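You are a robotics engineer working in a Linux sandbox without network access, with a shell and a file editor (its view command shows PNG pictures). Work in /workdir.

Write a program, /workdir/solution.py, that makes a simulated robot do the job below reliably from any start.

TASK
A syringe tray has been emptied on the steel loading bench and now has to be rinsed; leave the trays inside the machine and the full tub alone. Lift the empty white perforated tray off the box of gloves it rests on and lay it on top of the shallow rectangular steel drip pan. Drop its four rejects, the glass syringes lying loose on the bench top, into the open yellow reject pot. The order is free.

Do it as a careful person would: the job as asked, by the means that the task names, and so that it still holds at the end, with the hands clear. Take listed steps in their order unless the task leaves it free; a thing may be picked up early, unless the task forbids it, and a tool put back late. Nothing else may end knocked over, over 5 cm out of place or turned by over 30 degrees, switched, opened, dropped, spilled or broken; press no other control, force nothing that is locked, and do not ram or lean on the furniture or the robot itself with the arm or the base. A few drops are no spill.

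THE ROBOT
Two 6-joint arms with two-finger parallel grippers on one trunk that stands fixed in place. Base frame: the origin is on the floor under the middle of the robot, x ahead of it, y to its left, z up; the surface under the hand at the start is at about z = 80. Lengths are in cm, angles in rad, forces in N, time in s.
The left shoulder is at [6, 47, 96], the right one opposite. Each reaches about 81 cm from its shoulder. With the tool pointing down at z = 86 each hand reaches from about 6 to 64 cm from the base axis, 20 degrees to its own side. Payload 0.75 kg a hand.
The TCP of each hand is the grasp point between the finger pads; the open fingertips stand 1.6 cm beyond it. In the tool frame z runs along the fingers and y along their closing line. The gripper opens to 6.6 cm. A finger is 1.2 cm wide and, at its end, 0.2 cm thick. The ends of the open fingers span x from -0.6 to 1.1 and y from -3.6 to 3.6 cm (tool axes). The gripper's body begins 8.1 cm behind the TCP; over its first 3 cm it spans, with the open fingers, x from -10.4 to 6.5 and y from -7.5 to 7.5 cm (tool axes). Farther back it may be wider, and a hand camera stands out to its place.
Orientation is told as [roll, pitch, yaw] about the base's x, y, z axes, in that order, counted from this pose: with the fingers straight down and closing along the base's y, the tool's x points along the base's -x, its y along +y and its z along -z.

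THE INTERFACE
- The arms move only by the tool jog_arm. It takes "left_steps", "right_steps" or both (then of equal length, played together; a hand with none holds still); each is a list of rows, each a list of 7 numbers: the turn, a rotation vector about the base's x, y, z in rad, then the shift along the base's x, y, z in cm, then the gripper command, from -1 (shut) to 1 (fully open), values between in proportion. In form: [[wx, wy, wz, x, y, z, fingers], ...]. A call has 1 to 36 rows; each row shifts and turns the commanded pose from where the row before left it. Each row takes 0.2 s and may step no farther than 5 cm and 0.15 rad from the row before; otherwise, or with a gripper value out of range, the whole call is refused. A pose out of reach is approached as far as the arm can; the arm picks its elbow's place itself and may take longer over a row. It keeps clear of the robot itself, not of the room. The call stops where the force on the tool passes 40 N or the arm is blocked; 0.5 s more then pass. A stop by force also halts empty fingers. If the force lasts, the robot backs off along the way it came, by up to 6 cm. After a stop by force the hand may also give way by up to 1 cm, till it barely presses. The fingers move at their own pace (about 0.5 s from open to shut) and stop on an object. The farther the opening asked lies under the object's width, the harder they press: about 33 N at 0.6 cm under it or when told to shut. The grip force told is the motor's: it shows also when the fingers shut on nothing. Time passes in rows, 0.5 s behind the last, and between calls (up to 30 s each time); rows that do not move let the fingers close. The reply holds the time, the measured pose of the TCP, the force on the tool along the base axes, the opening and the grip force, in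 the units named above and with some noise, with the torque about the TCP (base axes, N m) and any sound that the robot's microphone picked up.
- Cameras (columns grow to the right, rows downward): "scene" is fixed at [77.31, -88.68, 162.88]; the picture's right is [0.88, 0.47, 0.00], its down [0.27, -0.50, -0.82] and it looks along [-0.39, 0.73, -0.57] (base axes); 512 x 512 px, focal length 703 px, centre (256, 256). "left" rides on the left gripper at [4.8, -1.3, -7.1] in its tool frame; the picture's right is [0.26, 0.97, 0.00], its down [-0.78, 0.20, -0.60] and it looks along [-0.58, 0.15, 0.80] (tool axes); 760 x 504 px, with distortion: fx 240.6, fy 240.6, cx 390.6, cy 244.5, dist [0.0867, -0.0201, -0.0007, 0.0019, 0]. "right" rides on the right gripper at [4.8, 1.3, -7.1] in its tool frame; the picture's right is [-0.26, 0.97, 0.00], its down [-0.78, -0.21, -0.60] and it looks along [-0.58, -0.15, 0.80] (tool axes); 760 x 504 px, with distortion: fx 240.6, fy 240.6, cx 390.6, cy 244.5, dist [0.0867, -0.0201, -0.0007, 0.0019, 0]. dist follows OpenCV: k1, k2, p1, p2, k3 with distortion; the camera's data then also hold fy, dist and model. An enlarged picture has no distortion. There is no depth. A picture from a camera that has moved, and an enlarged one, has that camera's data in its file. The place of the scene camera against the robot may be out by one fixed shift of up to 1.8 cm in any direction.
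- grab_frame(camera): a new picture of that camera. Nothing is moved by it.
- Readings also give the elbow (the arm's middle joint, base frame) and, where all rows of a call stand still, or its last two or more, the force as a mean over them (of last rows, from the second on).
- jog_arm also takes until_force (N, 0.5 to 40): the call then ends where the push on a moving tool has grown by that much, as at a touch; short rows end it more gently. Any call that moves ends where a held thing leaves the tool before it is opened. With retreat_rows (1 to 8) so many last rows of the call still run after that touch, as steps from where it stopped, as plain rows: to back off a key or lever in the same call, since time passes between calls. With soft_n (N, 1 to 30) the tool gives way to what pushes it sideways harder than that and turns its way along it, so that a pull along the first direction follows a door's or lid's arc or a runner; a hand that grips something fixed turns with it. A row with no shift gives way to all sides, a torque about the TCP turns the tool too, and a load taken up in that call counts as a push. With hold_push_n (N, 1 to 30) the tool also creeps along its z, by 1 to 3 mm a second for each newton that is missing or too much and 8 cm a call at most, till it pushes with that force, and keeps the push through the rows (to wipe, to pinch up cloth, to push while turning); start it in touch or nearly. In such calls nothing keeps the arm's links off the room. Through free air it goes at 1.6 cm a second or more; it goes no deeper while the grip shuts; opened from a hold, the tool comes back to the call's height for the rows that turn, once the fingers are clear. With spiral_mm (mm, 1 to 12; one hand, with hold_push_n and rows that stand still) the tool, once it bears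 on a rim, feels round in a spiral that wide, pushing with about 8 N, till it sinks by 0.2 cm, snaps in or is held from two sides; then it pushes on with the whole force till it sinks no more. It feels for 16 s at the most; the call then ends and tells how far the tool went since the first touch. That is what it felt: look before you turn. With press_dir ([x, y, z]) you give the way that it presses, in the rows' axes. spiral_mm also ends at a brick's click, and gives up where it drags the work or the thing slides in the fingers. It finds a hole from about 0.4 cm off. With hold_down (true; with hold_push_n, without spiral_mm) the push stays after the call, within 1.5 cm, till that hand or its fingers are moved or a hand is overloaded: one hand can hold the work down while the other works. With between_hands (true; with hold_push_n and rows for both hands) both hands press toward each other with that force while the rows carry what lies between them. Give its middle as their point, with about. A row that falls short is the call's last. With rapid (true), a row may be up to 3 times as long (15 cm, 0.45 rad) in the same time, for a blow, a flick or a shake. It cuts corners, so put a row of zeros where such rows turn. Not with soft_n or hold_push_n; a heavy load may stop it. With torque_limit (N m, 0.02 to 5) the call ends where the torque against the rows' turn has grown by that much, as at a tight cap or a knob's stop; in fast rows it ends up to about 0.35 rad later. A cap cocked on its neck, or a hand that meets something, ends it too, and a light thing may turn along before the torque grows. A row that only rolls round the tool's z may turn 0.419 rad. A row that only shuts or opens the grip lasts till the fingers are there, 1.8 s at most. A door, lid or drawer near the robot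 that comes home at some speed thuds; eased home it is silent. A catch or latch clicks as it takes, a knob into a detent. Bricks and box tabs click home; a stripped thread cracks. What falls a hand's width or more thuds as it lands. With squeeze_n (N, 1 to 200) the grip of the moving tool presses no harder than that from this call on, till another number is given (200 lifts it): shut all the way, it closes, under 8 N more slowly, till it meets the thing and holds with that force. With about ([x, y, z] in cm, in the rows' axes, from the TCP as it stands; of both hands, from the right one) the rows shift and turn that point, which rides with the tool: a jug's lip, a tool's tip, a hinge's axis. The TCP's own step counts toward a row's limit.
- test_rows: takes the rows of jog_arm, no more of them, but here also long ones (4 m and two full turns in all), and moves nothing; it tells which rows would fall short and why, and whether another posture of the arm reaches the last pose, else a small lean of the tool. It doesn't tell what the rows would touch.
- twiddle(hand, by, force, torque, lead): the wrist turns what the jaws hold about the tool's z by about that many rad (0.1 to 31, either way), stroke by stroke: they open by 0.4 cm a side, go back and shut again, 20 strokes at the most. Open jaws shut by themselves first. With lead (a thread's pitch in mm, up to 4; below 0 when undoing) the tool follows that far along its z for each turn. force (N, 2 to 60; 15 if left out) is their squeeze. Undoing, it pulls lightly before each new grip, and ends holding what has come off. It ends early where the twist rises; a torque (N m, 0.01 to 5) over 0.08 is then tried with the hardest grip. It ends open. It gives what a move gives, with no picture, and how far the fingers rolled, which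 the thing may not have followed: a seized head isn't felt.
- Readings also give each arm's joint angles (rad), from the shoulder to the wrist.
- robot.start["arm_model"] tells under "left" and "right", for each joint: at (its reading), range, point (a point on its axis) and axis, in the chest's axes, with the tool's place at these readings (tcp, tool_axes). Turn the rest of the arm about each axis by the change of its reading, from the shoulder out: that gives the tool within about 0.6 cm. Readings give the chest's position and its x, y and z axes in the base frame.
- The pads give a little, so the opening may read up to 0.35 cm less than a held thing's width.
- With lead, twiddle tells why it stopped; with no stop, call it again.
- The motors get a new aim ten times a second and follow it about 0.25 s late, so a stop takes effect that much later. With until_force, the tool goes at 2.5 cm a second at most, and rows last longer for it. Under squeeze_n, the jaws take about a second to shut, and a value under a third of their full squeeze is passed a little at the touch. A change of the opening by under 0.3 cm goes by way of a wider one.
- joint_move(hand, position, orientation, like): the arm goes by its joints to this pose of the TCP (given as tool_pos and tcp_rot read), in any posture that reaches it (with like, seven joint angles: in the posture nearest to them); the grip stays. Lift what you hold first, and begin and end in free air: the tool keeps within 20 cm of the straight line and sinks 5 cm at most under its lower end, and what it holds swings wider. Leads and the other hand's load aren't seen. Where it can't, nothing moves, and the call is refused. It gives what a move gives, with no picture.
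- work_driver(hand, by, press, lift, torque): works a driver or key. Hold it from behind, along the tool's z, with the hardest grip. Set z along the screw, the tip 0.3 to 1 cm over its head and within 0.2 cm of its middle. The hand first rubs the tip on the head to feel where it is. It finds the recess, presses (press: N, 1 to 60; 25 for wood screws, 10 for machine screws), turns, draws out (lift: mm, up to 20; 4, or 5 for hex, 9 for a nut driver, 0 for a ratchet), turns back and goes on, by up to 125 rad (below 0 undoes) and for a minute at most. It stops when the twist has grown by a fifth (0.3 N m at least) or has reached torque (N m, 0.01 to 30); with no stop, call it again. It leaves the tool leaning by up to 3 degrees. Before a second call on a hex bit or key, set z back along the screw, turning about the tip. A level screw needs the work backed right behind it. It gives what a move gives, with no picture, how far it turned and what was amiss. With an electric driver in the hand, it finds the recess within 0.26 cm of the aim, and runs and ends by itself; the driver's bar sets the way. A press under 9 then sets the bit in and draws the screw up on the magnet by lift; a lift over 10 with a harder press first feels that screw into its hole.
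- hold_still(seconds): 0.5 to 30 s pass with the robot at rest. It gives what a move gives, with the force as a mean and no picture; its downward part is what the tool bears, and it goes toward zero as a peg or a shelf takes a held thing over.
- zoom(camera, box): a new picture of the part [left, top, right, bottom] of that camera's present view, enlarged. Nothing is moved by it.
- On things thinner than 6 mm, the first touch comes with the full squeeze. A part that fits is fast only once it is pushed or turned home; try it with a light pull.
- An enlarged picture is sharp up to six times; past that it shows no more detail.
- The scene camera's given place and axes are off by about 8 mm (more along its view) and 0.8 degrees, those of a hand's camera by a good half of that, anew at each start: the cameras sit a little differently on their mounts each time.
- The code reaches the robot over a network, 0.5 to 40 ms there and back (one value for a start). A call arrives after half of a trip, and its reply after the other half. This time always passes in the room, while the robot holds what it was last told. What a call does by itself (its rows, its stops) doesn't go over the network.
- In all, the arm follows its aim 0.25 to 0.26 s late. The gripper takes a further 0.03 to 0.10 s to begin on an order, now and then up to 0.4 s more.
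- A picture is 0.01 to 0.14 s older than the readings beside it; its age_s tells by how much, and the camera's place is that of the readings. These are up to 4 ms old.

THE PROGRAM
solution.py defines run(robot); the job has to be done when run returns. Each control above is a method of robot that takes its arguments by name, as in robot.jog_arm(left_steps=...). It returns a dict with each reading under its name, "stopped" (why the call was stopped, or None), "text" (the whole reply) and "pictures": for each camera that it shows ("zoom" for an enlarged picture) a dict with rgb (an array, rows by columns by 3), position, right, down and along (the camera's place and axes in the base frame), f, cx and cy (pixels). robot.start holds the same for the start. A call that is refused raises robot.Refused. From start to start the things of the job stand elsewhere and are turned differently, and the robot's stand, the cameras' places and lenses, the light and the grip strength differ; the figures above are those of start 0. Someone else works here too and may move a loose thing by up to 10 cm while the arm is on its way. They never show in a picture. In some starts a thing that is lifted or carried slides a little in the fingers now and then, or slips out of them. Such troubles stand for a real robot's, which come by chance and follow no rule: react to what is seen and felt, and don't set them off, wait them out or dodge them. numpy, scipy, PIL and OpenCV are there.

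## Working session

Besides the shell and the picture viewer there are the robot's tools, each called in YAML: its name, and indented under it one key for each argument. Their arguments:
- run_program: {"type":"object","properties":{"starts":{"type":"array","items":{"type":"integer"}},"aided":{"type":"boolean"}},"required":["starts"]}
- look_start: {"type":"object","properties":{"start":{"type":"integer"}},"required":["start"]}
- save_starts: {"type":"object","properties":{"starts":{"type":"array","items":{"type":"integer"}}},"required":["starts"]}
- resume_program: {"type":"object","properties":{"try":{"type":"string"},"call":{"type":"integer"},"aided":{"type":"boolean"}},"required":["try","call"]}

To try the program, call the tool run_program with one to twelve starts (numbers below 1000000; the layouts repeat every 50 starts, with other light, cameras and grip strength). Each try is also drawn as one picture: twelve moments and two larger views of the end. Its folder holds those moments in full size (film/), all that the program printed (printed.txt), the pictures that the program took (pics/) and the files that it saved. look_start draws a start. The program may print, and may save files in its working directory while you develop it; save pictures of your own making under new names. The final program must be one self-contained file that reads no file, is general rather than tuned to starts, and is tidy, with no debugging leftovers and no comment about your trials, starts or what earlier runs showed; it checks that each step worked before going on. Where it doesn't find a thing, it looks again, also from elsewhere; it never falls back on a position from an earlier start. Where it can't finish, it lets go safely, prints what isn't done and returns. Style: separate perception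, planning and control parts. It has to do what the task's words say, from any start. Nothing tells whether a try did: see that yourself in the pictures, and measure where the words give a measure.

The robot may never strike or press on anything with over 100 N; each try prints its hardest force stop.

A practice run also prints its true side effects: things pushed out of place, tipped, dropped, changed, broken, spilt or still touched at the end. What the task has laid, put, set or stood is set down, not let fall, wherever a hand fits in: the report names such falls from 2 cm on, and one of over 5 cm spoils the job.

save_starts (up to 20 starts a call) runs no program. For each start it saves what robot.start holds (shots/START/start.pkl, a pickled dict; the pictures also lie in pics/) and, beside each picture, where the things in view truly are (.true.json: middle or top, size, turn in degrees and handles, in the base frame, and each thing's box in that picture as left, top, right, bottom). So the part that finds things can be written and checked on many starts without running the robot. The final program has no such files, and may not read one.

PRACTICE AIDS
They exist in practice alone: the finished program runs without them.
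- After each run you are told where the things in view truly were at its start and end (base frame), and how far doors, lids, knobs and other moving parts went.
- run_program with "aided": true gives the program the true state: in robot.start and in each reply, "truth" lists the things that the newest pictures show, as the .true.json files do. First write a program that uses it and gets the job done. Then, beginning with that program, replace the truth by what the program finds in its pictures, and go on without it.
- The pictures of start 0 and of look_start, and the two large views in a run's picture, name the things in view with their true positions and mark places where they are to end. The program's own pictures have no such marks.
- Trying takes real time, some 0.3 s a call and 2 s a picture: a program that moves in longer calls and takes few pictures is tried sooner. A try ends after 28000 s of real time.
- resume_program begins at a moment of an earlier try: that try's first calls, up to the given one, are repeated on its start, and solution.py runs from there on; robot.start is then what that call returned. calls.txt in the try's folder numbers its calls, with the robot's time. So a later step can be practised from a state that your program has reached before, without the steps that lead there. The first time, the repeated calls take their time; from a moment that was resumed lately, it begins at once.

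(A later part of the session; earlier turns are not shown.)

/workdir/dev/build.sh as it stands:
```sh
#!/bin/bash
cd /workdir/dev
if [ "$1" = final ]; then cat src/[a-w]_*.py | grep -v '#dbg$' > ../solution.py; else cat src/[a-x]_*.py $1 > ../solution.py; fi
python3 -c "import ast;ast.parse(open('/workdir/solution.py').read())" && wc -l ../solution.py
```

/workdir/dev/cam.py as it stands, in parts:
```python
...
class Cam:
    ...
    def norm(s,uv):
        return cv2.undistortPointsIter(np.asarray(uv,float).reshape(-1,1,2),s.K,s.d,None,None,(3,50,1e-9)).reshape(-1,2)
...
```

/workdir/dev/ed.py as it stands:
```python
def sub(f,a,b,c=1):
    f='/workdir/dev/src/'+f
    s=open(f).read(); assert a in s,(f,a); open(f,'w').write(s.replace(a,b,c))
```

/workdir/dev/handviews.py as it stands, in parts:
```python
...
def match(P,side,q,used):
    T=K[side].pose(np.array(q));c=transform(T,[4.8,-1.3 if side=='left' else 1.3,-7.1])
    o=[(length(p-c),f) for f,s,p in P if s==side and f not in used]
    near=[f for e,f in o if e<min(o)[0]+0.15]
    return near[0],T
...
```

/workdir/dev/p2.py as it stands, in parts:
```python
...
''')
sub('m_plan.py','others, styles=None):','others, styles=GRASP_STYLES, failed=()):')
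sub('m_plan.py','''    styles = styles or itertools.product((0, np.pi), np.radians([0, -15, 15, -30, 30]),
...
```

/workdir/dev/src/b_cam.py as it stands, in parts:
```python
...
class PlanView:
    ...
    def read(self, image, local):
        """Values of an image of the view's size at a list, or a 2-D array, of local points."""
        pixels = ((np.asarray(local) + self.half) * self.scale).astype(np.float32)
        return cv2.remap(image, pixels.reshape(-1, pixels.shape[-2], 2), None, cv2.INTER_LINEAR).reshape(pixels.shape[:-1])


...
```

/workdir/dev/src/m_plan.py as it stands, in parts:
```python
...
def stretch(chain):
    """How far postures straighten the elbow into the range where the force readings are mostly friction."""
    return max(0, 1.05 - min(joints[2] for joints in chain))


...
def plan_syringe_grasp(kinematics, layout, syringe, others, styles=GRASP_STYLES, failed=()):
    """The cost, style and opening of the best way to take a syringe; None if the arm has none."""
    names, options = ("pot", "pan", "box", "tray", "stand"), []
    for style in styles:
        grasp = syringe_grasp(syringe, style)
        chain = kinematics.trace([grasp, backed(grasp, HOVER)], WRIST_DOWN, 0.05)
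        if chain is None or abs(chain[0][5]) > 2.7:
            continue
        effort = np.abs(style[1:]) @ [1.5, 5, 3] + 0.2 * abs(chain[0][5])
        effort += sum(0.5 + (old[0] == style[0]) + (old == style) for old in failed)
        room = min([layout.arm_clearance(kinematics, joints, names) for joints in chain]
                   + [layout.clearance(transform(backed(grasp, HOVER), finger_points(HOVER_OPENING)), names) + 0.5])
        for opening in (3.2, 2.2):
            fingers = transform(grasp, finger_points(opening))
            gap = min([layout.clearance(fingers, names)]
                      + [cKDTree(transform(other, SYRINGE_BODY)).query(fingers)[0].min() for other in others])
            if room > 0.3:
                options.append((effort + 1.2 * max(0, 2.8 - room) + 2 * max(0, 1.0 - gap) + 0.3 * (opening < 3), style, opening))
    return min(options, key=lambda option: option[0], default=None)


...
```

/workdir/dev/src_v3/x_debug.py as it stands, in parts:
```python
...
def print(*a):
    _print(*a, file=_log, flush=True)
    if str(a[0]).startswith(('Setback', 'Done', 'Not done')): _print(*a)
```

run_program:
  starts: [6,1022,1024,1025,1026,1027,1029,1031,1032,33,34,35]

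```text
start 6: the program ran to its end; ended at 254 s after 174 calls; force stops 0; side effects: none; picture: runs/018_start6/film.png
truly, at the start (base frame, cm): empty syringe tray middle [57.0, 18.0, 87.5], turned -90.0 degrees; steel drip pan middle [54.5, -14.6, 81.4], turned 100.0 degrees; sound sample syringe middle [30.9, -8.0, 80.5], turned -90.0 degrees; reject pot middle [32.3, 14.0, 85.9], turned -160.0 degrees; sound sample syringe middle [30.9, -13.0, 80.5], turned -90.0 degrees; sound sample syringe middle [30.9, -18.0, 80.5], turned -90.0 degrees; cracked sample syringe middle [30.9, -23.0, 80.5], turned -90.0 degrees; tip cap middle [27.5, -18.0, 80.4], turned -90.0 degrees; tip cap middle [27.5, -23.0, 80.4], turned -90.0 degrees; tip cap middle [27.5, -13.0, 80.4], turned -90.0 degrees; tip cap middle [27.5, -8.0, 80.4], turned -90.0 degrees; magnifying glass middle [56.5, 64.5, 80.9], turned -85.0 degrees; sponge middle [56.0, 45.0, 81.6]; batch card middle [68.0, 67.0, 80.0], turned -86.0 degrees; wiping cloth middle [62.8, 86.8, 80.1]
truly, at the end (base frame, cm): empty syringe tray middle [54.2, -15.0, 83.7], turned -94.0 degrees; steel drip pan middle [54.5, -14.6, 81.4], turned 100.0 degrees; reject pot middle [32.3, 14.0, 85.9], turned -159.0 degrees; magnifying glass middle [56.5, 64.5, 80.9], turned -85.0 degrees; sponge middle [56.0, 45.0, 81.6]; batch card middle [68.0, 67.0, 80.0], turned -86.0 degrees; wiping cloth middle [62.8, 86.8, 80.1]
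truly, parts that move: right bench drawer slides from 0 (shut) to 340 (open) mm: 0 at the start, 0 to 0 on the way, 0 at the end; left bench drawer slides from 0 (shut) to 340 (open) mm: 0 at the start, 0 to 0 on the way, 0 at the end
Done.

start 1022: the program ran to its end; ended at 276 s after 183 calls; force stops 0; side effects: none; picture: runs/018_start1022/film.png
truly, at the start (base frame, cm): empty syringe tray middle [52.0, 23.0, 87.5], turned -90.0 degrees; steel drip pan middle [45.8, -13.2, 81.4], turned 147.0 degrees; sound sample syringe middle [25.9, -3.0, 80.5], turned -90.0 degrees; reject pot middle [33.3, 8.0, 85.9], turned -93.0 degrees; sound sample syringe middle [25.9, -8.0, 80.5], turned -90.0 degrees; sound sample syringe middle [25.9, -13.0, 80.5], turned -90.0 degrees; cracked sample syringe middle [25.9, -18.0, 80.5], turned -90.0 degrees; tip cap middle [22.5, -18.0, 80.4], turned -90.0 degrees; tip cap middle [22.5, -13.0, 80.4], turned -90.0 degrees; tip cap middle [22.5, -3.0, 80.4], turned -90.0 degrees; tip cap middle [22.5, -8.0, 80.4], turned -90.0 degrees; box of nitrile gloves middle [52.0, 23.0, 83.3], turned 0.0 degrees
truly, at the end (base frame, cm): empty syringe tray middle [45.8, -13.0, 83.7], turned -70.0 degrees; steel drip pan middle [45.8, -13.2, 81.4], turned 147.0 degrees; reject pot middle [33.4, 8.1, 85.9], turned -93.0 degrees
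truly, parts that move: right bench drawer slides from 0 (shut) to 340 (open) mm: 0 at the start, 0 to 0 on the way, 0 at the end; tare button slides from 0 (shut) to 2 (open) mm: -0 at the start, -0 to -0 on the way, -0 at the end
Done.

start 1024: the program ran to its end; ended at 297 s after 197 calls; force stops 0; side effects: none; picture: runs/018_start1024/film.png
truly, at the start (base frame, cm): empty syringe tray middle [52.0, 23.0, 87.5], turned -90.0 degrees; steel drip pan middle [53.8, -8.7, 81.4], turned 95.0 degrees; sound sample syringe middle [25.9, -3.0, 80.5], turned -90.0 degrees; reject pot middle [30.0, 11.1, 85.9], turned 65.0 degrees; sound sample syringe middle [25.9, -8.0, 80.5], turned -90.0 degrees; sound sample syringe middle [25.9, -13.0, 80.5], turned -90.0 degrees; cracked sample syringe middle [25.9, -18.0, 80.5], turned -90.0 degrees; tip cap middle [22.5, -13.0, 80.4], turned -90.0 degrees; tip cap middle [22.5, -8.0, 80.4], turned -90.0 degrees; tip cap middle [22.5, -18.0, 80.4], turned -90.0 degrees; tip cap middle [22.5, -3.0, 80.4], turned -90.0 degrees; magnifying glass middle [51.5, 69.5, 80.9], turned -85.0 degrees; sponge middle [51.0, 50.0, 81.6]; batch card middle [63.0, 72.0, 80.0], turned -86.0 degrees; wiping cloth middle [57.8, 91.8, 80.1]
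truly, at the end (base frame, cm): empty syringe tray middle [54.2, -8.6, 83.7], turned -114.0 degrees; steel drip pan middle [53.8, -8.7, 81.4], turned 95.0 degrees; reject pot middle [30.1, 11.2, 85.9], turned 65.0 degrees; magnifying glass middle [51.5, 69.5, 80.9], turned -85.0 degrees
truly, parts that move: tare button slides from 0 (shut) to 2 (open) mm: -0 at the start, -0 to -0 on the way, -0 at the end; right bench drawer slides from 0 (shut) to 340 (open) mm: 0 at the start, 0 to 0 on the way, 0 at the end; left bench drawer slides from 0 (shut) to 340 (open) mm: 0 at the start, 0 to 0 on the way, 0 at the end
Done.

start 1025: the program ran to its end; ended at 289 s after 195 calls; force stops 0; side effects: none; picture: runs/018_start1025/film.png
truly, at the start (base frame, cm): empty syringe tray middle [57.0, 23.0, 87.5], turned -90.0 degrees; steel drip pan middle [58.2, -15.4, 81.4], turned 47.0 degrees; sound sample syringe middle [30.9, -3.0, 80.5], turned -90.0 degrees; reject pot middle [36.3, 13.1, 85.9], turned -3.0 degrees; sound sample syringe middle [30.9, -8.0, 80.5], turned -90.0 degrees; sound sample syringe middle [30.9, -13.0, 80.5], turned -90.0 degrees; cracked sample syringe middle [30.9, -18.0, 80.5], turned -90.0 degrees; tip cap middle [27.5, -18.0, 80.4], turned -90.0 degrees; tip cap middle [27.5, -13.0, 80.4], turned -90.0 degrees; tip cap middle [27.5, -8.0, 80.4], turned -90.0 degrees; tip cap middle [27.5, -3.0, 80.4], turned -90.0 degrees; magnifying glass middle [56.5, 69.5, 80.9], turned -85.0 degrees; sponge middle [56.0, 50.0, 81.6]; batch card middle [68.0, 72.0, 80.0], turned -86.0 degrees; right bench drawer middle [42.8, -19.8, 67.3], slid to 0.0 (shut 0.0, open 34.0)
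truly, at the end (base frame, cm): empty syringe tray middle [58.0, -15.4, 83.7], turned -89.0 degrees; steel drip pan middle [58.2, -15.4, 81.4], turned 47.0 degrees; reject pot middle [36.3, 13.1, 85.9], turned -3.0 degrees; sponge middle [56.0, 50.0, 81.6]; magnifying glass middle [56.5, 69.5, 80.9], turned -85.0 degrees
truly, parts that move: right bench drawer slides from 0 (shut) to 340 (open) mm: 0 at the start, 0 to 0 on the way, 0 at the end; tare button slides from 0 (shut) to 2 (open) mm: -0 at the start, -0 to -0 on the way, -0 at the end
Done.

start 1026: the program ran to its end; ended at 277 s after 183 calls; force stops 0; side effects: none; picture: runs/018_start1026/film.png
truly, at the start (base frame, cm): empty syringe tray middle [52.0, 23.0, 87.5], turned -90.0 degrees; steel drip pan middle [55.1, -17.6, 81.4], turned -24.0 degrees; sound sample syringe middle [25.9, -3.0, 80.5], turned -90.0 degrees; reject pot middle [30.9, 10.4, 85.9], turned -66.0 degrees; sound sample syringe middle [25.9, -8.0, 80.5], turned -90.0 degrees; sound sample syringe middle [25.9, -13.0, 80.5], turned -90.0 degrees; cracked sample syringe middle [25.9, -18.0, 80.5], turned -90.0 degrees; tip cap middle [22.5, -18.0, 80.4], turned -90.0 degrees; tip cap middle [22.5, -13.0, 80.4], turned -90.0 degrees; tip cap middle [22.5, -3.0, 80.4], turned -90.0 degrees; tip cap middle [22.5, -8.0, 80.4], turned -90.0 degrees; box of nitrile gloves middle [52.0, 23.0, 83.3], turned 0.0 degrees
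truly, at the end (base frame, cm): empty syringe tray middle [55.1, -17.1, 83.7], turned -90.0 degrees; steel drip pan middle [55.1, -17.6, 81.4], turned -24.0 degrees; reject pot middle [30.9, 10.4, 85.9], turned -66.0 degrees; sponge middle [51.0, 50.0, 81.6]
truly, parts that move: right bench drawer slides from 0 (shut) to 340 (open) mm: 0 at the start, 0 to 0 on the way, 0 at the end; tare button slides from 0 (shut) to 2 (open) mm: -0 at the start, -0 to -0 on the way, -0 at the end
Done.

start 1027: the program ran to its end; ended at 279 s after 188 calls; force stops 0; side effects: none; picture: runs/018_start1027/film.png
truly, at the start (base frame, cm): empty syringe tray middle [57.0, 28.0, 87.5], turned -90.0 degrees; steel drip pan middle [60.9, -14.3, 81.4], turned -72.0 degrees; sound sample syringe middle [30.9, 2.0, 80.5], turned -90.0 degrees; reject pot middle [37.4, 11.3, 85.9], turned 99.0 degrees; sound sample syringe middle [30.9, -3.0, 80.5], turned -90.0 degrees; sound sample syringe middle [30.9, -8.0, 80.5], turned -90.0 degrees; cracked sample syringe middle [30.9, -13.0, 80.5], turned -90.0 degrees; tip cap middle [27.5, -8.0, 80.4], turned -90.0 degrees; tip cap middle [27.5, -13.0, 80.4], turned -90.0 degrees; tip cap middle [27.5, -3.0, 80.4], turned -90.0 degrees; tip cap middle [27.5, 2.0, 80.4], turned -90.0 degrees; magnifying glass middle [56.5, 74.5, 80.9], turned -85.0 degrees; sponge middle [56.0, 55.0, 81.6]; left bench drawer middle [42.9, 74.0, 67.3], slid to 0.0 (shut 0.0, open 34.0)
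truly, at the end (base frame, cm): empty syringe tray middle [60.6, -15.0, 83.7], turned -93.0 degrees; steel drip pan middle [60.9, -14.3, 81.4], turned -72.0 degrees; reject pot middle [37.4, 11.4, 85.9], turned 99.0 degrees
truly, parts that move: left bench drawer slides from 0 (shut) to 340 (open) mm: 0 at the start, 0 to 0 on the way, 0 at the end; right bench drawer slides from 0 (shut) to 340 (open) mm: 0 at the start, 0 to 0 on the way, 0 at the end; tare button slides from 0 (shut) to 2 (open) mm: -0 at the start, -0 to -0 on the way, -0 at the end
Done.

start 1029: the program ran to its end; ended at 285 s after 193 calls; force stops 0; side effects: none; picture: runs/018_start1029/film.png
truly, at the start (base frame, cm): empty syringe tray middle [52.0, 18.0, 87.5], turned -90.0 degrees; steel drip pan middle [59.3, -0.9, 81.4], turned 96.0 degrees; sound sample syringe middle [25.9, -8.0, 80.5], turned -90.0 degrees; reject pot middle [30.3, 9.0, 85.9], turned 155.0 degrees; sound sample syringe middle [25.9, -13.0, 80.5], turned -90.0 degrees; sound sample syringe middle [25.9, -18.0, 80.5], turned -90.0 degrees; cracked sample syringe middle [25.9, -23.0, 80.5], turned -90.0 degrees; tip cap middle [22.5, -18.0, 80.4], turned -90.0 degrees; tip cap middle [22.5, -13.0, 80.4], turned -90.0 degrees; tip cap middle [22.5, -23.0, 80.4], turned -90.0 degrees; tip cap middle [22.5, -8.0, 80.4], turned -90.0 degrees; magnifying glass middle [51.5, 64.5, 80.9], turned -85.0 degrees; sponge middle [51.0, 45.0, 81.6]; batch card middle [63.0, 67.0, 80.0], turned -86.0 degrees; wiping cloth middle [57.8, 86.8, 80.1]
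truly, at the end (base frame, cm): empty syringe tray middle [58.7, -1.9, 83.7], turned -98.0 degrees; steel drip pan middle [59.3, -0.9, 81.4], turned 96.0 degrees; reject pot middle [30.3, 9.1, 85.9], turned 155.0 degrees; magnifying glass middle [51.5, 64.5, 80.9], turned -85.0 degrees
truly, parts that move: right bench drawer slides from 0 (shut) to 340 (open) mm: 0 at the start, 0 to 0 on the way, 0 at the end; tare button slides from 0 (shut) to 2 (open) mm: -0 at the start, -0 to -0 on the way, -0 at the end
Done.

start 1031: the program ran to its end; ended at 251 s after 168 calls; force stops 0; side effects: none; picture: runs/018_start1031/film.png
truly, at the start (base frame, cm): empty syringe tray middle [57.0, 23.0, 87.5], turned -90.0 degrees; steel drip pan middle [63.7, -13.4, 81.4], turned -4.0 degrees; sound sample syringe middle [30.9, -3.0, 80.5], turned -90.0 degrees; reject pot middle [33.6, 20.5, 85.9], turned -99.0 degrees; sound sample syringe middle [30.9, -8.0, 80.5], turned -90.0 degrees; sound sample syringe middle [30.9, -13.0, 80.5], turned -90.0 degrees; cracked sample syringe middle [30.9, -18.0, 80.5], turned -90.0 degrees; tip cap middle [27.5, -18.0, 80.4], turned -90.0 degrees; tip cap middle [27.5, -13.0, 80.4], turned -90.0 degrees; tip cap middle [27.5, -8.0, 80.4], turned -90.0 degrees; magnifying glass middle [56.5, 69.5, 80.9], turned -85.0 degrees; tip cap middle [27.5, -3.0, 80.4], turned -90.0 degrees; sponge middle [56.0, 50.0, 81.6]
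truly, at the end (base frame, cm): empty syringe tray middle [62.4, -12.6, 83.7], turned -67.0 degrees; steel drip pan middle [63.7, -13.4, 81.4], turned -4.0 degrees; reject pot middle [33.7, 20.6, 85.9], turned -99.0 degrees
truly, parts that move: right bench drawer slides from 0 (shut) to 340 (open) mm: 0 at the start, 0 to 0 on the way, 0 at the end; left bench drawer slides from 0 (shut) to 340 (open) mm: 0 at the start, 0 to 0 on the way, 0 at the end; tare button slides from 0 (shut) to 2 (open) mm: -0 at the start, -0 to -0 on the way, -0 at the end
Done.

start 1032: the program ran to its end; ended at 370 s after 206 calls; force stops 0; side effects: none; picture: runs/018_start1032/film.png
truly, at the start (base frame, cm): empty syringe tray middle [52.0, 23.0, 87.5], turned -90.0 degrees; steel drip pan middle [46.8, -14.6, 81.4], turned 78.0 degrees; sound sample syringe middle [25.9, -3.0, 80.5], turned -90.0 degrees; reject pot middle [31.9, 19.3, 85.9], turned 37.0 degrees; sound sample syringe middle [25.9, -8.0, 80.5], turned -90.0 degrees; sound sample syringe middle [25.9, -13.0, 80.5], turned -90.0 degrees; cracked sample syringe middle [25.9, -18.0, 80.5], turned -90.0 degrees; tip cap middle [22.5, -18.0, 80.4], turned -90.0 degrees; tip cap middle [22.5, -13.0, 80.4], turned -90.0 degrees; tip cap middle [22.5, -8.0, 80.4], turned -90.0 degrees; magnifying glass middle [51.5, 69.5, 80.9], turned -85.0 degrees; sponge middle [51.0, 50.0, 81.6]; batch card middle [63.0, 72.0, 80.0], turned -86.0 degrees; wiping cloth middle [57.8, 91.8, 80.1]
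truly, at the end (base frame, cm): empty syringe tray middle [47.6, -14.4, 83.7], turned -73.0 degrees; steel drip pan middle [46.8, -14.6, 81.4], turned 78.0 degrees; reject pot middle [32.0, 19.2, 85.9], turned 37.0 degrees; glass syringe middle [76.6, -46.6, 85.4], turned -90.0 degrees; glass syringe middle [76.6, -44.6, 85.4], turned -90.0 degrees; glass syringe middle [75.5, -41.5, 85.4], turned -90.0 degrees; glass syringe middle [76.6, -42.5, 85.4], turned -90.0 degrees; glass syringe middle [75.5, -39.5, 85.4], turned -90.0 degrees; glass syringe middle [77.8, -43.6, 85.4], turned -90.0 degrees; glass syringe middle [75.5, -37.5, 85.4], turned -90.0 degrees; glass syringe middle [76.6, -38.5, 85.4], turned -90.0 degrees; glass syringe middle [77.8, -39.5, 85.4], turned -90.0 degrees; glass syringe middle [75.5, -35.5, 85.4], turned -90.0 degrees; sponge middle [51.0, 50.0, 81.6]
truly, parts that move: tare button slides from 0 (shut) to 2 (open) mm: -0 at the start, -0 to -0 on the way, -0 at the end; right bench drawer slides from 0 (shut) to 340 (open) mm: 0 at the start, 0 to 0 on the way, 0 at the end
Done.

start 33: the program ran to its end; ended at 282 s after 190 calls; force stops 0; side effects: none; picture: runs/018_start33/film.png
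truly, at the start (base frame, cm): empty syringe tray middle [52.0, 23.0, 87.5], turned -90.0 degrees; steel drip pan middle [47.7, -5.7, 81.4], turned -85.0 degrees; sound sample syringe middle [25.9, -3.0, 80.5], turned -90.0 degrees; reject pot middle [30.3, 19.1, 85.9], turned -161.0 degrees; sound sample syringe middle [25.9, -8.0, 80.5], turned -90.0 degrees; sound sample syringe middle [25.9, -13.0, 80.5], turned -90.0 degrees; cracked sample syringe middle [25.9, -18.0, 80.5], turned -90.0 degrees; tip cap middle [22.5, -18.0, 80.4], turned -90.0 degrees; tip cap middle [22.5, -13.0, 80.4], turned -90.0 degrees; tip cap middle [22.5, -8.0, 80.4], turned -90.0 degrees; magnifying glass middle [51.5, 69.5, 80.9], turned -85.0 degrees; tip cap middle [22.5, -3.0, 80.4], turned -90.0 degrees; sponge middle [51.0, 50.0, 81.6]; batch card middle [63.0, 72.0, 80.0], turned -86.0 degrees; wiping cloth middle [57.8, 91.8, 80.1]
truly, at the end (base frame, cm): empty syringe tray middle [47.4, -6.9, 83.7], turned -61.0 degrees; steel drip pan middle [47.7, -5.7, 81.4], turned -85.0 degrees; reject pot middle [30.3, 19.1, 85.9], turned -161.0 degrees; sponge middle [51.0, 50.0, 81.6]; magnifying glass middle [51.5, 69.5, 80.9], turned -85.0 degrees
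truly, parts that move: tare button slides from 0 (shut) to 2 (open) mm: -0 at the start, -0 to -0 on the way, -0 at the end; right bench drawer slides from 0 (shut) to 340 (open) mm: 0 at the start, 0 to 0 on the way, 0 at the end
Done.

start 34: the program ran to its end; ended at 275 s after 185 calls; force stops 0; side effects: none; picture: runs/018_start34/film.png
truly, at the start (base frame, cm): empty syringe tray middle [52.0, 28.0, 87.5], turned -90.0 degrees; steel drip pan middle [47.0, -12.1, 81.4], turned 151.0 degrees; sound sample syringe middle [25.9, 2.0, 80.5], turned -90.0 degrees; reject pot middle [28.8, 16.2, 85.9], turned -113.0 degrees; sound sample syringe middle [25.9, -3.0, 80.5], turned -90.0 degrees; sound sample syringe middle [25.9, -8.0, 80.5], turned -90.0 degrees; cracked sample syringe middle [25.9, -13.0, 80.5], turned -90.0 degrees; tip cap middle [22.5, -13.0, 80.4], turned -90.0 degrees; tip cap middle [22.5, -8.0, 80.4], turned -90.0 degrees; tip cap middle [22.5, -3.0, 80.4], turned -90.0 degrees; tip cap middle [22.5, 2.0, 80.4], turned -90.0 degrees; box of nitrile gloves middle [52.0, 28.0, 83.3], turned 0.0 degrees; right bench drawer middle [37.8, -14.8, 67.3], slid to 0.0 (shut 0.0, open 34.0)
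truly, at the end (base frame, cm): empty syringe tray middle [47.1, -12.1, 83.7], turned -70.0 degrees; steel drip pan middle [47.0, -12.1, 81.4], turned 151.0 degrees; reject pot middle [28.8, 16.3, 85.9], turned -113.0 degrees; sponge middle [51.0, 55.0, 81.6]
truly, parts that move: right bench drawer slides from 0 (shut) to 340 (open) mm: 0 at the start, 0 to 0 on the way, 0 at the end; tare button slides from 0 (shut) to 2 (open) mm: -0 at the start, -0 to -0 on the way, -0 at the end; left bench drawer slides from 0 (shut) to 340 (open) mm: 0 at the start, 0 to 0 on the way, 0 at the end
Done.

start 35: the program ran to its end; ended at 331 s after 207 calls; force stops 0; side effects: none; picture: runs/018_start35/film.png
truly, at the start (base frame, cm): empty syringe tray middle [57.0, 28.0, 87.5], turned -90.0 degrees; steel drip pan middle [51.8, -11.0, 81.4], turned 46.0 degrees; sound sample syringe middle [30.9, 2.0, 80.5], turned -90.0 degrees; reject pot middle [35.0, 23.1, 85.9], turned -71.0 degrees; sound sample syringe middle [30.9, -3.0, 80.5], turned -90.0 degrees; sound sample syringe middle [30.9, -8.0, 80.5], turned -90.0 degrees; cracked sample syringe middle [30.9, -13.0, 80.5], turned -90.0 degrees; tip cap middle [27.5, -8.0, 80.4], turned -90.0 degrees; tip cap middle [27.5, -13.0, 80.4], turned -90.0 degrees; tip cap middle [27.5, -3.0, 80.4], turned -90.0 degrees; tip cap middle [27.5, 2.0, 80.4], turned -90.0 degrees; box of nitrile gloves middle [57.0, 28.0, 83.3], turned 0.0 degrees
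truly, at the end (base frame, cm): empty syringe tray middle [51.8, -11.5, 83.7], turned -86.0 degrees; steel drip pan middle [51.8, -11.0, 81.4], turned 46.0 degrees; reject pot middle [37.2, 15.1, 85.9], turned -71.0 degrees; sponge middle [56.0, 55.0, 81.6]
truly, parts that move: left bench drawer slides from 0 (shut) to 340 (open) mm: 0 at the start, 0 to 0 on the way, 0 at the end; tare button slides from 0 (shut) to 2 (open) mm: -0 at the start, -0 to -0 on the way, -0 at the end; right bench drawer slides from 0 (shut) to 340 (open) mm: 0 at the start, 0 to 0 on the way, 0 at the end
Setback: the pot has been moved
Done.
```

```bash
cd /workdir/dev; cat > summ3.py <<'EOF'
import sys,glob,re
import numpy as np
def nums(l): return [float(x) for x in re.findall(r'-?\d+\.?\d*(?:e-?\d+)?',l)]
for d in sorted(glob.glob(f'/workdir/runs/{sys.argv[1]}_start*'),key=lambda d:int(d.split('start')[1])):
    L=open(d+'/log.txt').read().split('\n');o=[];side=None;maxF=0;mq=9
    for i,l in enumerate(L):
        m=re.match(r'   ([lr]) t=.* w=(\S+) .*F=\[(.*?)\] q=\[(.*?)\]',l)
        if m:
            maxF=max(maxF,np.linalg.norm(nums(m.group(3))));mq=min(mq,nums(m.group(4))[2])
            if "'squeeze_n': 200" in l: side=m.group(1);o.append(f'{side.upper()}{m.group(2)}')
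        if l.startswith('   take'): o.append(l.split()[1][0]+('' if l.endswith('None') else '~'))
        if l.startswith('      tip'): o.append('(None)' if 'None' in l else '(%.1f)'%nums(l)[-1])
        if 'err' in l and 'tip' in l:
            t=l.split('tip')[1];yaw=np.radians(nums(L[i-1])[5]+(48.5 if side=='r' else -48.5))
            o.append('N' if 'None' in t else '%.1f'%(np.array(nums(t)[:2])@[np.cos(yaw),np.sin(yaw)]))
        if 'scene tray None' in l or 'hand tray None' in l: o.append('?'+l.split()[0][0])
        if 'pot in hand None' in l: o.append('?p')
        if 'pan aside' in l: o.append('aside'+('?' if 'None' in l else ''))
        if l.startswith('Setback'): o.append('['+l[9:60]+']')
    print(d.split('start')[1],' '.join(o),'F%d q%.2f'%(maxF,mq),L[-2][:8])
EOF
python3 summ3.py 018
```

```text
6 r r r r R2.18 (1.0) R1.91 (-0.4) -0.1 -0.1 -0.1 -0.1 -0.0 -0.0 F25 q1.18 Done.
33 r r r r L2.16 (-0.7) L2.14 (-0.1) 0.0 -0.0 0.0 R1.66 (0.0) 0.0 0.1 0.1 0.1 0.1 F31 q0.92 Done.
34 r r r r L2.33 (-0.8) L2.26 (0.1) -0.0 -0.0 -0.0 R1.67 (0.6) 0.5 0.6 0.6 0.6 0.6 F27 q1.01 Done.
35 l [the pot has been moved] r r r r L2.42 (-0.1) L2.33 (-0.2) -0.4 -0.5 -0.5 R1.88 (-0.8) R1.76 (-0.0) -0.2 -0.1 -0.1 -0.1 -0.1 F24 q1.12 Done.
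1022 r r r r L2.15 (-0.9) L2.25 (0.0) -0.0 -0.1 -0.0 R1.76 (-0.4) -0.4 -0.4 -0.4 -0.4 -0.4 F20 q1.28 Done.
1024 r r r r L2.49 (0.4) 0.5 0.5 0.5 R1.83 (-0.4) R1.67 (0.0) 0.0 0.0 0.0 aside 0.1 0.0 0.0 0.0 F22 q1.27 Done.
1025 r r r r L2.22 (-0.5) L2.2 (-0.2) -0.5 -0.5 -0.3 R1.76 (-0.8) R1.64 (-0.0) -0.0 -0.0 -0.0 aside -0.0 -0.0 -0.0 -0.0 F25 q1.11 Done.
1026 r r r r L2.15 (0.4) 0.4 0.4 0.4 R1.69 (-0.1) -0.2 -0.1 -0.2 -0.2 -0.1 F19 q1.28 Done.
1027 r r r r L2.11 (0.1) 0.1 0.1 0.2 R1.68 (0.7) R1.67 (-0.1) -0.1 -0.1 -0.1 -0.1 -0.1 F25 q1.08 Done.
1029 r r r r L2.25 (-0.9) L2.29 (0.5) 0.6 0.5 0.5 R1.82 (-0.4) R1.67 (-0.1) -0.1 -0.1 -0.1 -0.1 -0.1 F22 q1.28 Done.
1031 r r r r L2.09 (-0.4) -0.5 -0.5 -0.3 -0.3 -0.3 -0.3 F32 q0.84 Done.
1032 l l l r~ l L2.06 (-0.7) L2.02 (-0.0) 0.0 -0.0 0.0 0.0 0.0 0.0 F33 q0.62 Done.
```

```bash
cd /workdir/dev; python3 - <<'EOF'
from ed import sub
sub('m_plan.py','''        effort = np.abs(style[1:]) @ [1.5, 5, 3] + 0.2 * abs(chain[0][5])
''','''        effort = np.abs(style[1:]) @ [1.5, 5, 3] + 0.2 * abs(chain[0][5]) + 8 * stretch(chain)
''')
EOF
./build.sh
```

```text
1613 ../solution.py
```

run_program:
  starts: [36,37,38,39,2000,2001,2002,2003,2004,2005,2007,2008]

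```text
start 36: the program ran to its end; ended at 287 s after 190 calls; force stops 0; side effects: none; picture: runs/019_start36/film.png
truly, at the start (base frame, cm): empty syringe tray middle [52.0, 23.0, 87.5], turned -90.0 degrees; steel drip pan middle [48.9, -16.4, 81.4], turned 155.0 degrees; sound sample syringe middle [25.9, -3.0, 80.5], turned -90.0 degrees; reject pot middle [32.1, 8.8, 85.9], turned -171.0 degrees; sound sample syringe middle [25.9, -8.0, 80.5], turned -90.0 degrees; sound sample syringe middle [25.9, -13.0, 80.5], turned -90.0 degrees; cracked sample syringe middle [25.9, -18.0, 80.5], turned -90.0 degrees; tip cap middle [22.5, -13.0, 80.4], turned -90.0 degrees; tip cap middle [22.5, -18.0, 80.4], turned -90.0 degrees; tip cap middle [22.5, -8.0, 80.4], turned -90.0 degrees; tip cap middle [22.5, -3.0, 80.4], turned -90.0 degrees; magnifying glass middle [51.5, 69.5, 80.9], turned -85.0 degrees; sponge middle [51.0, 50.0, 81.6]; batch card middle [63.0, 72.0, 80.0], turned -86.0 degrees; wiping cloth middle [57.8, 91.8, 80.1]
truly, at the end (base frame, cm): empty syringe tray middle [49.5, -16.0, 83.7], turned -78.0 degrees; steel drip pan middle [48.9, -16.4, 81.4], turned 155.0 degrees; reject pot middle [32.1, 8.9, 85.9], turned -171.0 degrees; sponge middle [51.0, 50.0, 81.6]; magnifying glass middle [51.5, 69.5, 80.9], turned -85.0 degrees
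truly, parts that move: tare button slides from 0 (shut) to 2 (open) mm: -0 at the start, -0 to -0 on the way, -0 at the end; right bench drawer slides from 0 (shut) to 340 (open) mm: 0 at the start, 0 to 0 on the way, 0 at the end
Done.

start 37: the program ran to its end; ended at 285 s after 185 calls; force stops 0; side effects: none; picture: runs/019_start37/film.png
truly, at the start (base frame, cm): empty syringe tray middle [52.0, 18.0, 87.5], turned -90.0 degrees; steel drip pan middle [53.9, -8.7, 81.4], turned -11.0 degrees; sound sample syringe middle [25.9, -8.0, 80.5], turned -90.0 degrees; reject pot middle [27.6, 5.6, 85.9], turned 57.0 degrees; sound sample syringe middle [25.9, -13.0, 80.5], turned -90.0 degrees; sound sample syringe middle [25.9, -18.0, 80.5], turned -90.0 degrees; cracked sample syringe middle [25.9, -23.0, 80.5], turned -90.0 degrees; tip cap middle [22.5, -8.0, 80.4], turned -90.0 degrees; tip cap middle [22.5, -23.0, 80.4], turned -90.0 degrees; tip cap middle [22.5, -18.0, 80.4], turned -90.0 degrees; tip cap middle [22.5, -13.0, 80.4], turned -90.0 degrees; box of nitrile gloves middle [52.0, 18.0, 83.3], turned 0.0 degrees
truly, at the end (base frame, cm): empty syringe tray middle [53.1, -9.7, 83.7], turned -89.0 degrees; steel drip pan middle [53.9, -8.7, 81.4], turned -12.0 degrees; reject pot middle [27.6, 5.7, 85.9], turned 57.0 degrees
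truly, parts that move: right bench drawer slides from 0 (shut) to 340 (open) mm: 0 at the start, 0 to 0 on the way, 0 at the end; left bench drawer slides from 0 (shut) to 340 (open) mm: 0 at the start, 0 to 0 on the way, 0 at the end; tare button slides from 0 (shut) to 2 (open) mm: -0 at the start, -0 to -0 on the way, -0 at the end
Done.

start 38: the program ran to its end; ended at 304 s after 208 calls; force stops 1, the hardest at 40 N; side effects: none; picture: runs/019_start38/film.png
truly, at the start (base frame, cm): empty syringe tray middle [52.0, 28.0, 87.5], turned -90.0 degrees; steel drip pan middle [48.3, -10.2, 81.4], turned 128.0 degrees; sound sample syringe middle [25.9, 2.0, 80.5], turned -90.0 degrees; reject pot middle [31.1, 22.7, 85.9], turned -169.0 degrees; sound sample syringe middle [25.9, -3.0, 80.5], turned -90.0 degrees; sound sample syringe middle [25.9, -8.0, 80.5], turned -90.0 degrees; cracked sample syringe middle [25.9, -13.0, 80.5], turned -90.0 degrees; tip cap middle [22.5, -8.0, 80.4], turned -90.0 degrees; tip cap middle [22.5, -13.0, 80.4], turned -90.0 degrees; tip cap middle [22.5, -3.0, 80.4], turned -90.0 degrees; tip cap middle [22.5, 2.0, 80.4], turned -90.0 degrees; box of nitrile gloves middle [52.0, 28.0, 83.3], turned 0.0 degrees; right bench drawer middle [37.8, -14.8, 67.3], slid to 0.0 (shut 0.0, open 34.0)
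truly, at the end (base frame, cm): empty syringe tray middle [48.6, -10.1, 83.7], turned -82.0 degrees; steel drip pan middle [48.3, -10.2, 81.4], turned 128.0 degrees; reject pot middle [31.1, 22.8, 85.9], turned -169.0 degrees; sponge middle [51.0, 55.0, 81.6]
truly, parts that move: right bench drawer slides from 0 (shut) to 340 (open) mm: 0 at the start, 0 to 0 on the way, 0 at the end; tare button slides from 0 (shut) to 2 (open) mm: -0 at the start, -0 to -0 on the way, -0 at the end
Setback: the right arm was held up: stopped in row 2 (right hand): the force on the tool passed its limit at 40 N (the readings are from after the stop); the commanded pose is now the measured one
Done.

start 39: the program ran to its end; ended at 348 s after 224 calls; force stops 1, the hardest at 40 N; side effects: none; picture: runs/019_start39/film.png
truly, at the start (base frame, cm): empty syringe tray middle [52.0, 28.0, 87.5], turned -90.0 degrees; steel drip pan middle [44.9, -9.3, 81.4], turned 135.0 degrees; sound sample syringe middle [25.9, 2.0, 80.5], turned -90.0 degrees; reject pot middle [30.3, 17.7, 85.9], turned 40.0 degrees; sound sample syringe middle [25.9, -3.0, 80.5], turned -90.0 degrees; sound sample syringe middle [25.9, -8.0, 80.5], turned -90.0 degrees; cracked sample syringe middle [25.9, -13.0, 80.5], turned -90.0 degrees; tip cap middle [22.5, -13.0, 80.4], turned -90.0 degrees; tip cap middle [22.5, -8.0, 80.4], turned -90.0 degrees; tip cap middle [22.5, -3.0, 80.4], turned -90.0 degrees; magnifying glass middle [51.5, 74.5, 80.9], turned -85.0 degrees; tip cap middle [22.5, 2.0, 80.4], turned -90.0 degrees; sponge middle [51.0, 55.0, 81.6]; batch card middle [63.0, 77.0, 80.0], turned -86.0 degrees
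truly, at the end (base frame, cm): empty syringe tray middle [45.1, -9.2, 83.7], turned -75.0 degrees; steel drip pan middle [44.9, -9.3, 81.4], turned 135.0 degrees; reject pot middle [30.3, 17.7, 85.9], turned 40.0 degrees; sponge middle [51.0, 55.0, 81.6]
truly, parts that move: tare button slides from 0 (shut) to 2 (open) mm: -0 at the start, -0 to -0 on the way, -0 at the end; right bench drawer slides from 0 (shut) to 340 (open) mm: 0 at the start, 0 to 0 on the way, 0 at the end
Setback: the right arm was held up: stopped in row 1 (right hand): the force on the tool passed its limit at 40 N (the readings are from after the stop); the commanded pose is now the measured one
Done.

start 2000: the program ran to its end; ended at 290 s after 195 calls; force stops 0; side effects: none; picture: runs/019_start2000/film.png
truly, at the start (base frame, cm): empty syringe tray middle [52.0, 23.0, 87.5], turned -90.0 degrees; steel drip pan middle [44.8, -12.3, 81.4], turned -110.0 degrees; sound sample syringe middle [25.9, -3.0, 80.5], turned -90.0 degrees; reject pot middle [33.5, 15.3, 85.9], turned -10.0 degrees; sound sample syringe middle [25.9, -8.0, 80.5], turned -90.0 degrees; sound sample syringe middle [25.9, -13.0, 80.5], turned -90.0 degrees; cracked sample syringe middle [25.9, -18.0, 80.5], turned -90.0 degrees; tip cap middle [22.5, -13.0, 80.4], turned -90.0 degrees; tip cap middle [22.5, -8.0, 80.4], turned -90.0 degrees; tip cap middle [22.5, -18.0, 80.4], turned -90.0 degrees; tip cap middle [22.5, -3.0, 80.4], turned -90.0 degrees; magnifying glass middle [51.5, 69.5, 80.9], turned -85.0 degrees; sponge middle [51.0, 50.0, 81.6]; batch card middle [63.0, 72.0, 80.0], turned -86.0 degrees; wiping cloth middle [57.8, 91.8, 80.1]
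truly, at the end (base frame, cm): empty syringe tray middle [44.4, -12.4, 83.7], turned -67.0 degrees; steel drip pan middle [44.8, -12.3, 81.4], turned -110.0 degrees; reject pot middle [33.6, 15.4, 85.9], turned -9.0 degrees; sponge middle [51.0, 50.0, 81.6]; magnifying glass middle [51.5, 69.5, 80.9], turned -85.0 degrees
truly, parts that move: tare button slides from 0 (shut) to 2 (open) mm: -0 at the start, -0 to -0 on the way, -0 at the end; right bench drawer slides from 0 (shut) to 340 (open) mm: 0 at the start, 0 to 0 on the way, 0 at the end
Done.

start 2001: the program ran to its end; ended at 279 s after 184 calls; force stops 0; side effects: none; picture: runs/019_start2001/film.png
truly, at the start (base frame, cm): empty syringe tray middle [52.0, 18.0, 87.5], turned -90.0 degrees; steel drip pan middle [44.0, -18.1, 81.4], turned 15.0 degrees; sound sample syringe middle [25.9, -8.0, 80.5], turned -90.0 degrees; reject pot middle [33.3, 14.6, 85.9], turned 171.0 degrees; sound sample syringe middle [25.9, -13.0, 80.5], turned -90.0 degrees; sound sample syringe middle [25.9, -18.0, 80.5], turned -90.0 degrees; cracked sample syringe middle [25.9, -23.0, 80.5], turned -90.0 degrees; tip cap middle [22.5, -18.0, 80.4], turned -90.0 degrees; tip cap middle [22.5, -23.0, 80.4], turned -90.0 degrees; tip cap middle [22.5, -13.0, 80.4], turned -90.0 degrees; tip cap middle [22.5, -8.0, 80.4], turned -90.0 degrees; box of nitrile gloves middle [52.0, 18.0, 83.3], turned 0.0 degrees
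truly, at the end (base frame, cm): empty syringe tray middle [44.2, -17.7, 83.7], turned -54.0 degrees; steel drip pan middle [44.0, -18.1, 81.4], turned 15.0 degrees; reject pot middle [33.4, 14.7, 85.9], turned 171.0 degrees; sound sample syringe middle [32.5, 15.3, 81.7], turned -113.0 degrees
truly, parts that move: tare button slides from 0 (shut) to 2 (open) mm: -0 at the start, -0 to -0 on the way, -0 at the end; right bench drawer slides from 0 (shut) to 340 (open) mm: 0 at the start, 0 to 0 on the way, 0 at the end
Done.

start 2002: the program ran to its end; ended at 277 s after 182 calls; force stops 0; side effects: none; picture: runs/019_start2002/film.png
truly, at the start (base frame, cm): empty syringe tray middle [52.0, 23.0, 87.5], turned -90.0 degrees; steel drip pan middle [45.9, -4.8, 81.4], turned 60.0 degrees; sound sample syringe middle [25.9, -3.0, 80.5], turned -90.0 degrees; reject pot middle [31.3, 15.6, 85.9], turned 94.0 degrees; sound sample syringe middle [25.9, -8.0, 80.5], turned -90.0 degrees; sound sample syringe middle [25.9, -13.0, 80.5], turned -90.0 degrees; cracked sample syringe middle [25.9, -18.0, 80.5], turned -90.0 degrees; tip cap middle [22.5, -13.0, 80.4], turned -90.0 degrees; tip cap middle [22.5, -8.0, 80.4], turned -90.0 degrees; tip cap middle [22.5, -18.0, 80.4], turned -90.0 degrees; tip cap middle [22.5, -3.0, 80.4], turned -90.0 degrees; box of nitrile gloves middle [52.0, 23.0, 83.3], turned 0.0 degrees
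truly, at the end (base frame, cm): empty syringe tray middle [45.7, -5.3, 83.7], turned -74.0 degrees; steel drip pan middle [45.9, -4.8, 81.4], turned 60.0 degrees; reject pot middle [31.4, 15.7, 85.9], turned 94.0 degrees; sponge middle [51.0, 50.0, 81.6]; magnifying glass middle [51.5, 69.5, 80.9], turned -85.0 degrees
truly, parts that move: left bench drawer slides from 0 (shut) to 340 (open) mm: 0 at the start, 0 to 0 on the way, 0 at the end; tare button slides from 0 (shut) to 2 (open) mm: -0 at the start, -0 to -0 on the way, -0 at the end; right bench drawer slides from 0 (shut) to 340 (open) mm: 0 at the start, 0 to 0 on the way, 0 at the end
Done.

start 2003: the program ran to its end; ended at 320 s after 177 calls; force stops 0; side effects: none; picture: runs/019_start2003/film.png
truly, at the start (base frame, cm): empty syringe tray middle [57.0, 28.0, 87.5], turned -90.0 degrees; steel drip pan middle [60.2, -12.8, 81.4], turned 48.0 degrees; sound sample syringe middle [30.9, 2.0, 80.5], turned -90.0 degrees; reject pot middle [35.9, 27.4, 85.9], turned 120.0 degrees; sound sample syringe middle [30.9, -3.0, 80.5], turned -90.0 degrees; sound sample syringe middle [30.9, -8.0, 80.5], turned -90.0 degrees; cracked sample syringe middle [30.9, -13.0, 80.5], turned -90.0 degrees; tip cap middle [27.5, -8.0, 80.4], turned -90.0 degrees; tip cap middle [27.5, -13.0, 80.4], turned -90.0 degrees; tip cap middle [27.5, -3.0, 80.4], turned -90.0 degrees; tip cap middle [27.5, 2.0, 80.4], turned -90.0 degrees; magnifying glass middle [56.5, 74.5, 80.9], turned -85.0 degrees; sponge middle [56.0, 55.0, 81.6]; left bench drawer middle [42.9, 74.0, 67.3], slid to 0.0 (shut 0.0, open 34.0)
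truly, at the end (base frame, cm): empty syringe tray middle [60.7, -12.4, 83.7], turned -75.0 degrees; steel drip pan middle [60.2, -12.8, 81.4], turned 48.0 degrees; reject pot middle [35.9, 27.4, 85.9], turned 120.0 degrees
truly, parts that move: left bench drawer slides from 0 (shut) to 340 (open) mm: 0 at the start, 0 to 0 on the way, 0 at the end; right bench drawer slides from 0 (shut) to 340 (open) mm: 0 at the start, 0 to 0 on the way, 0 at the end; tare button slides from 0 (shut) to 2 (open) mm: -0 at the start, -0 to -0 on the way, -0 at the end
Done.

start 2004: the program ran to its end; ended at 405 s after 216 calls; force stops 0; side effects: none; picture: runs/019_start2004/film.png
truly, at the start (base frame, cm): empty syringe tray middle [57.0, 23.0, 87.5], turned -90.0 degrees; steel drip pan middle [60.2, -7.5, 81.4], turned -82.0 degrees; sound sample syringe middle [30.9, -3.0, 80.5], turned -90.0 degrees; reject pot middle [32.6, 20.4, 85.9], turned -172.0 degrees; sound sample syringe middle [30.9, -8.0, 80.5], turned -90.0 degrees; sound sample syringe middle [30.9, -13.0, 80.5], turned -90.0 degrees; cracked sample syringe middle [30.9, -18.0, 80.5], turned -90.0 degrees; tip cap middle [27.5, -13.0, 80.4], turned -90.0 degrees; tip cap middle [27.5, -8.0, 80.4], turned -90.0 degrees; tip cap middle [27.5, -18.0, 80.4], turned -90.0 degrees; tip cap middle [27.5, -3.0, 80.4], turned -90.0 degrees; box of nitrile gloves middle [57.0, 23.0, 83.3], turned 0.0 degrees
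truly, at the end (base frame, cm): empty syringe tray middle [60.9, -7.5, 83.7], turned -54.0 degrees; steel drip pan middle [60.2, -7.5, 81.4], turned -82.0 degrees; reject pot middle [32.6, 20.4, 85.9], turned -172.0 degrees
truly, parts that move: left bench drawer slides from 0 (shut) to 340 (open) mm: 0 at the start, 0 to 0 on the way, 0 at the end; tare button slides from 0 (shut) to 2 (open) mm: -0 at the start, -0 to -0 on the way, -0 at the end; right bench drawer slides from 0 (shut) to 340 (open) mm: 0 at the start, 0 to 0 on the way, 0 at the end
Done.

start 2005: the program ran to its end; ended at 331 s after 214 calls; force stops 0; side effects: none; picture: runs/019_start2005/film.png
truly, at the start (base frame, cm): empty syringe tray middle [52.0, 18.0, 87.5], turned -90.0 degrees; steel drip pan middle [52.6, -18.7, 81.4], turned -174.0 degrees; sound sample syringe middle [25.9, -8.0, 80.5], turned -90.0 degrees; reject pot middle [29.0, 7.8, 85.9], turned 5.0 degrees; sound sample syringe middle [25.9, -13.0, 80.5], turned -90.0 degrees; sound sample syringe middle [25.9, -18.0, 80.5], turned -90.0 degrees; cracked sample syringe middle [25.9, -23.0, 80.5], turned -90.0 degrees; sponge middle [51.0, 45.0, 81.6]; tip cap middle [22.5, -23.0, 80.4], turned -90.0 degrees; tip cap middle [22.5, -18.0, 80.4], turned -90.0 degrees; tip cap middle [22.5, -13.0, 80.4], turned -90.0 degrees; magnifying glass middle [51.5, 64.5, 80.9], turned -85.0 degrees; tip cap middle [22.5, -8.0, 80.4], turned -90.0 degrees; box of nitrile gloves middle [52.0, 18.0, 83.3], turned 0.0 degrees; batch card middle [63.0, 67.0, 80.0], turned -86.0 degrees; tare button middle [69.4, 34.2, 81.9], slid to -0.0 (shut 0.0, open 0.2)
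truly, at the end (base frame, cm): empty syringe tray middle [51.8, -17.9, 83.7], turned -54.0 degrees; steel drip pan middle [52.6, -18.7, 81.4], turned -174.0 degrees; sound sample syringe middle [30.3, 8.8, 82.1], turned 5.0 degrees; reject pot middle [29.0, 7.8, 85.9], turned 5.0 degrees; magnifying glass middle [51.5, 64.5, 80.9], turned -85.0 degrees
truly, parts that move: tare button slides from 0 (shut) to 2 (open) mm: -0 at the start, -0 to -0 on the way, -0 at the end; left bench drawer slides from 0 (shut) to 340 (open) mm: 0 at the start, 0 to 0 on the way, 0 at the end; right bench drawer slides from 0 (shut) to 340 (open) mm: 0 at the start, 0 to 0 on the way, 0 at the end
Setback: things have been moved
Setback: things have been moved
Done.

start 2007: the program ran to its end; ended at 287 s after 192 calls; force stops 0; side effects: none; picture: runs/019_start2007/film.png
truly, at the start (base frame, cm): empty syringe tray middle [52.0, 18.0, 87.5], turned -90.0 degrees; steel drip pan middle [44.5, -10.1, 81.4], turned 51.0 degrees; sound sample syringe middle [25.9, -8.0, 80.5], turned -90.0 degrees; reject pot middle [28.1, 15.4, 85.9], turned 1.0 degrees; sound sample syringe middle [25.9, -13.0, 80.5], turned -90.0 degrees; sound sample syringe middle [25.9, -18.0, 80.5], turned -90.0 degrees; cracked sample syringe middle [25.9, -23.0, 80.5], turned -90.0 degrees; tip cap middle [22.5, -18.0, 80.4], turned -90.0 degrees; tip cap middle [22.5, -23.0, 80.4], turned -90.0 degrees; tip cap middle [22.5, -13.0, 80.4], turned -90.0 degrees; magnifying glass middle [51.5, 64.5, 80.9], turned -85.0 degrees; tip cap middle [22.5, -8.0, 80.4], turned -90.0 degrees; sponge middle [51.0, 45.0, 81.6]; batch card middle [63.0, 67.0, 80.0], turned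 -86.0 degrees; wiping cloth middle [57.8, 86.8, 80.1]
truly, at the end (base frame, cm): empty syringe tray middle [44.3, -11.1, 83.7], turned -66.0 degrees; steel drip pan middle [44.5, -10.1, 81.4], turned 51.0 degrees; reject pot middle [28.1, 15.5, 85.9], turned 1.0 degrees
truly, parts that move: right bench drawer slides from 0 (shut) to 340 (open) mm: 0 at the start, 0 to 0 on the way, 0 at the end; tare button slides from 0 (shut) to 2 (open) mm: -0 at the start, -0 to -0 on the way, -0 at the end; left bench drawer slides from 0 (shut) to 340 (open) mm: 0 at the start, 0 to 0 on the way, 0 at the end
Done.

start 2008: the program ran to its end; ended at 246 s after 167 calls; force stops 0; side effects: none; picture: runs/019_start2008/film.png
truly, at the start (base frame, cm): empty syringe tray middle [52.0, 18.0, 87.5], turned -90.0 degrees; steel drip pan middle [48.0, -20.5, 81.4], turned -32.0 degrees; sound sample syringe middle [25.9, -8.0, 80.5], turned -90.0 degrees; reject pot middle [32.5, 16.9, 85.9], turned 155.0 degrees; sound sample syringe middle [25.9, -13.0, 80.5], turned -90.0 degrees; sound sample syringe middle [25.9, -18.0, 80.5], turned -90.0 degrees; cracked sample syringe middle [25.9, -23.0, 80.5], turned -90.0 degrees; tip cap middle [22.5, -18.0, 80.4], turned -90.0 degrees; tip cap middle [22.5, -23.0, 80.4], turned -90.0 degrees; tip cap middle [22.5, -13.0, 80.4], turned -90.0 degrees; magnifying glass middle [51.5, 64.5, 80.9], turned -85.0 degrees; tip cap middle [22.5, -8.0, 80.4], turned -90.0 degrees; sponge middle [51.0, 45.0, 81.6]; batch card middle [63.0, 67.0, 80.0], turned -86.0 degrees; wiping cloth middle [57.8, 86.8, 80.1]; right bench drawer middle [37.8, -24.8, 67.3], slid to 0.0 (shut 0.0, open 34.0)
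truly, at the end (base frame, cm): empty syringe tray middle [48.1, -20.1, 83.7], turned -78.0 degrees; steel drip pan middle [48.0, -20.5, 81.4], turned -32.0 degrees; reject pot middle [32.5, 17.0, 85.9], turned 155.0 degrees; magnifying glass middle [51.5, 64.5, 80.9], turned -85.0 degrees; sponge middle [51.0, 45.0, 81.6]; batch card middle [63.0, 67.0, 80.0], turned -86.0 degrees; wiping cloth middle [57.8, 86.8, 80.1]; ink pad middle [78.5, 64.0, 80.8], turned -90.0 degrees
truly, parts that move: right bench drawer slides from 0 (shut) to 340 (open) mm: 0 at the start, 0 to 0 on the way, 0 at the end
Done.
```

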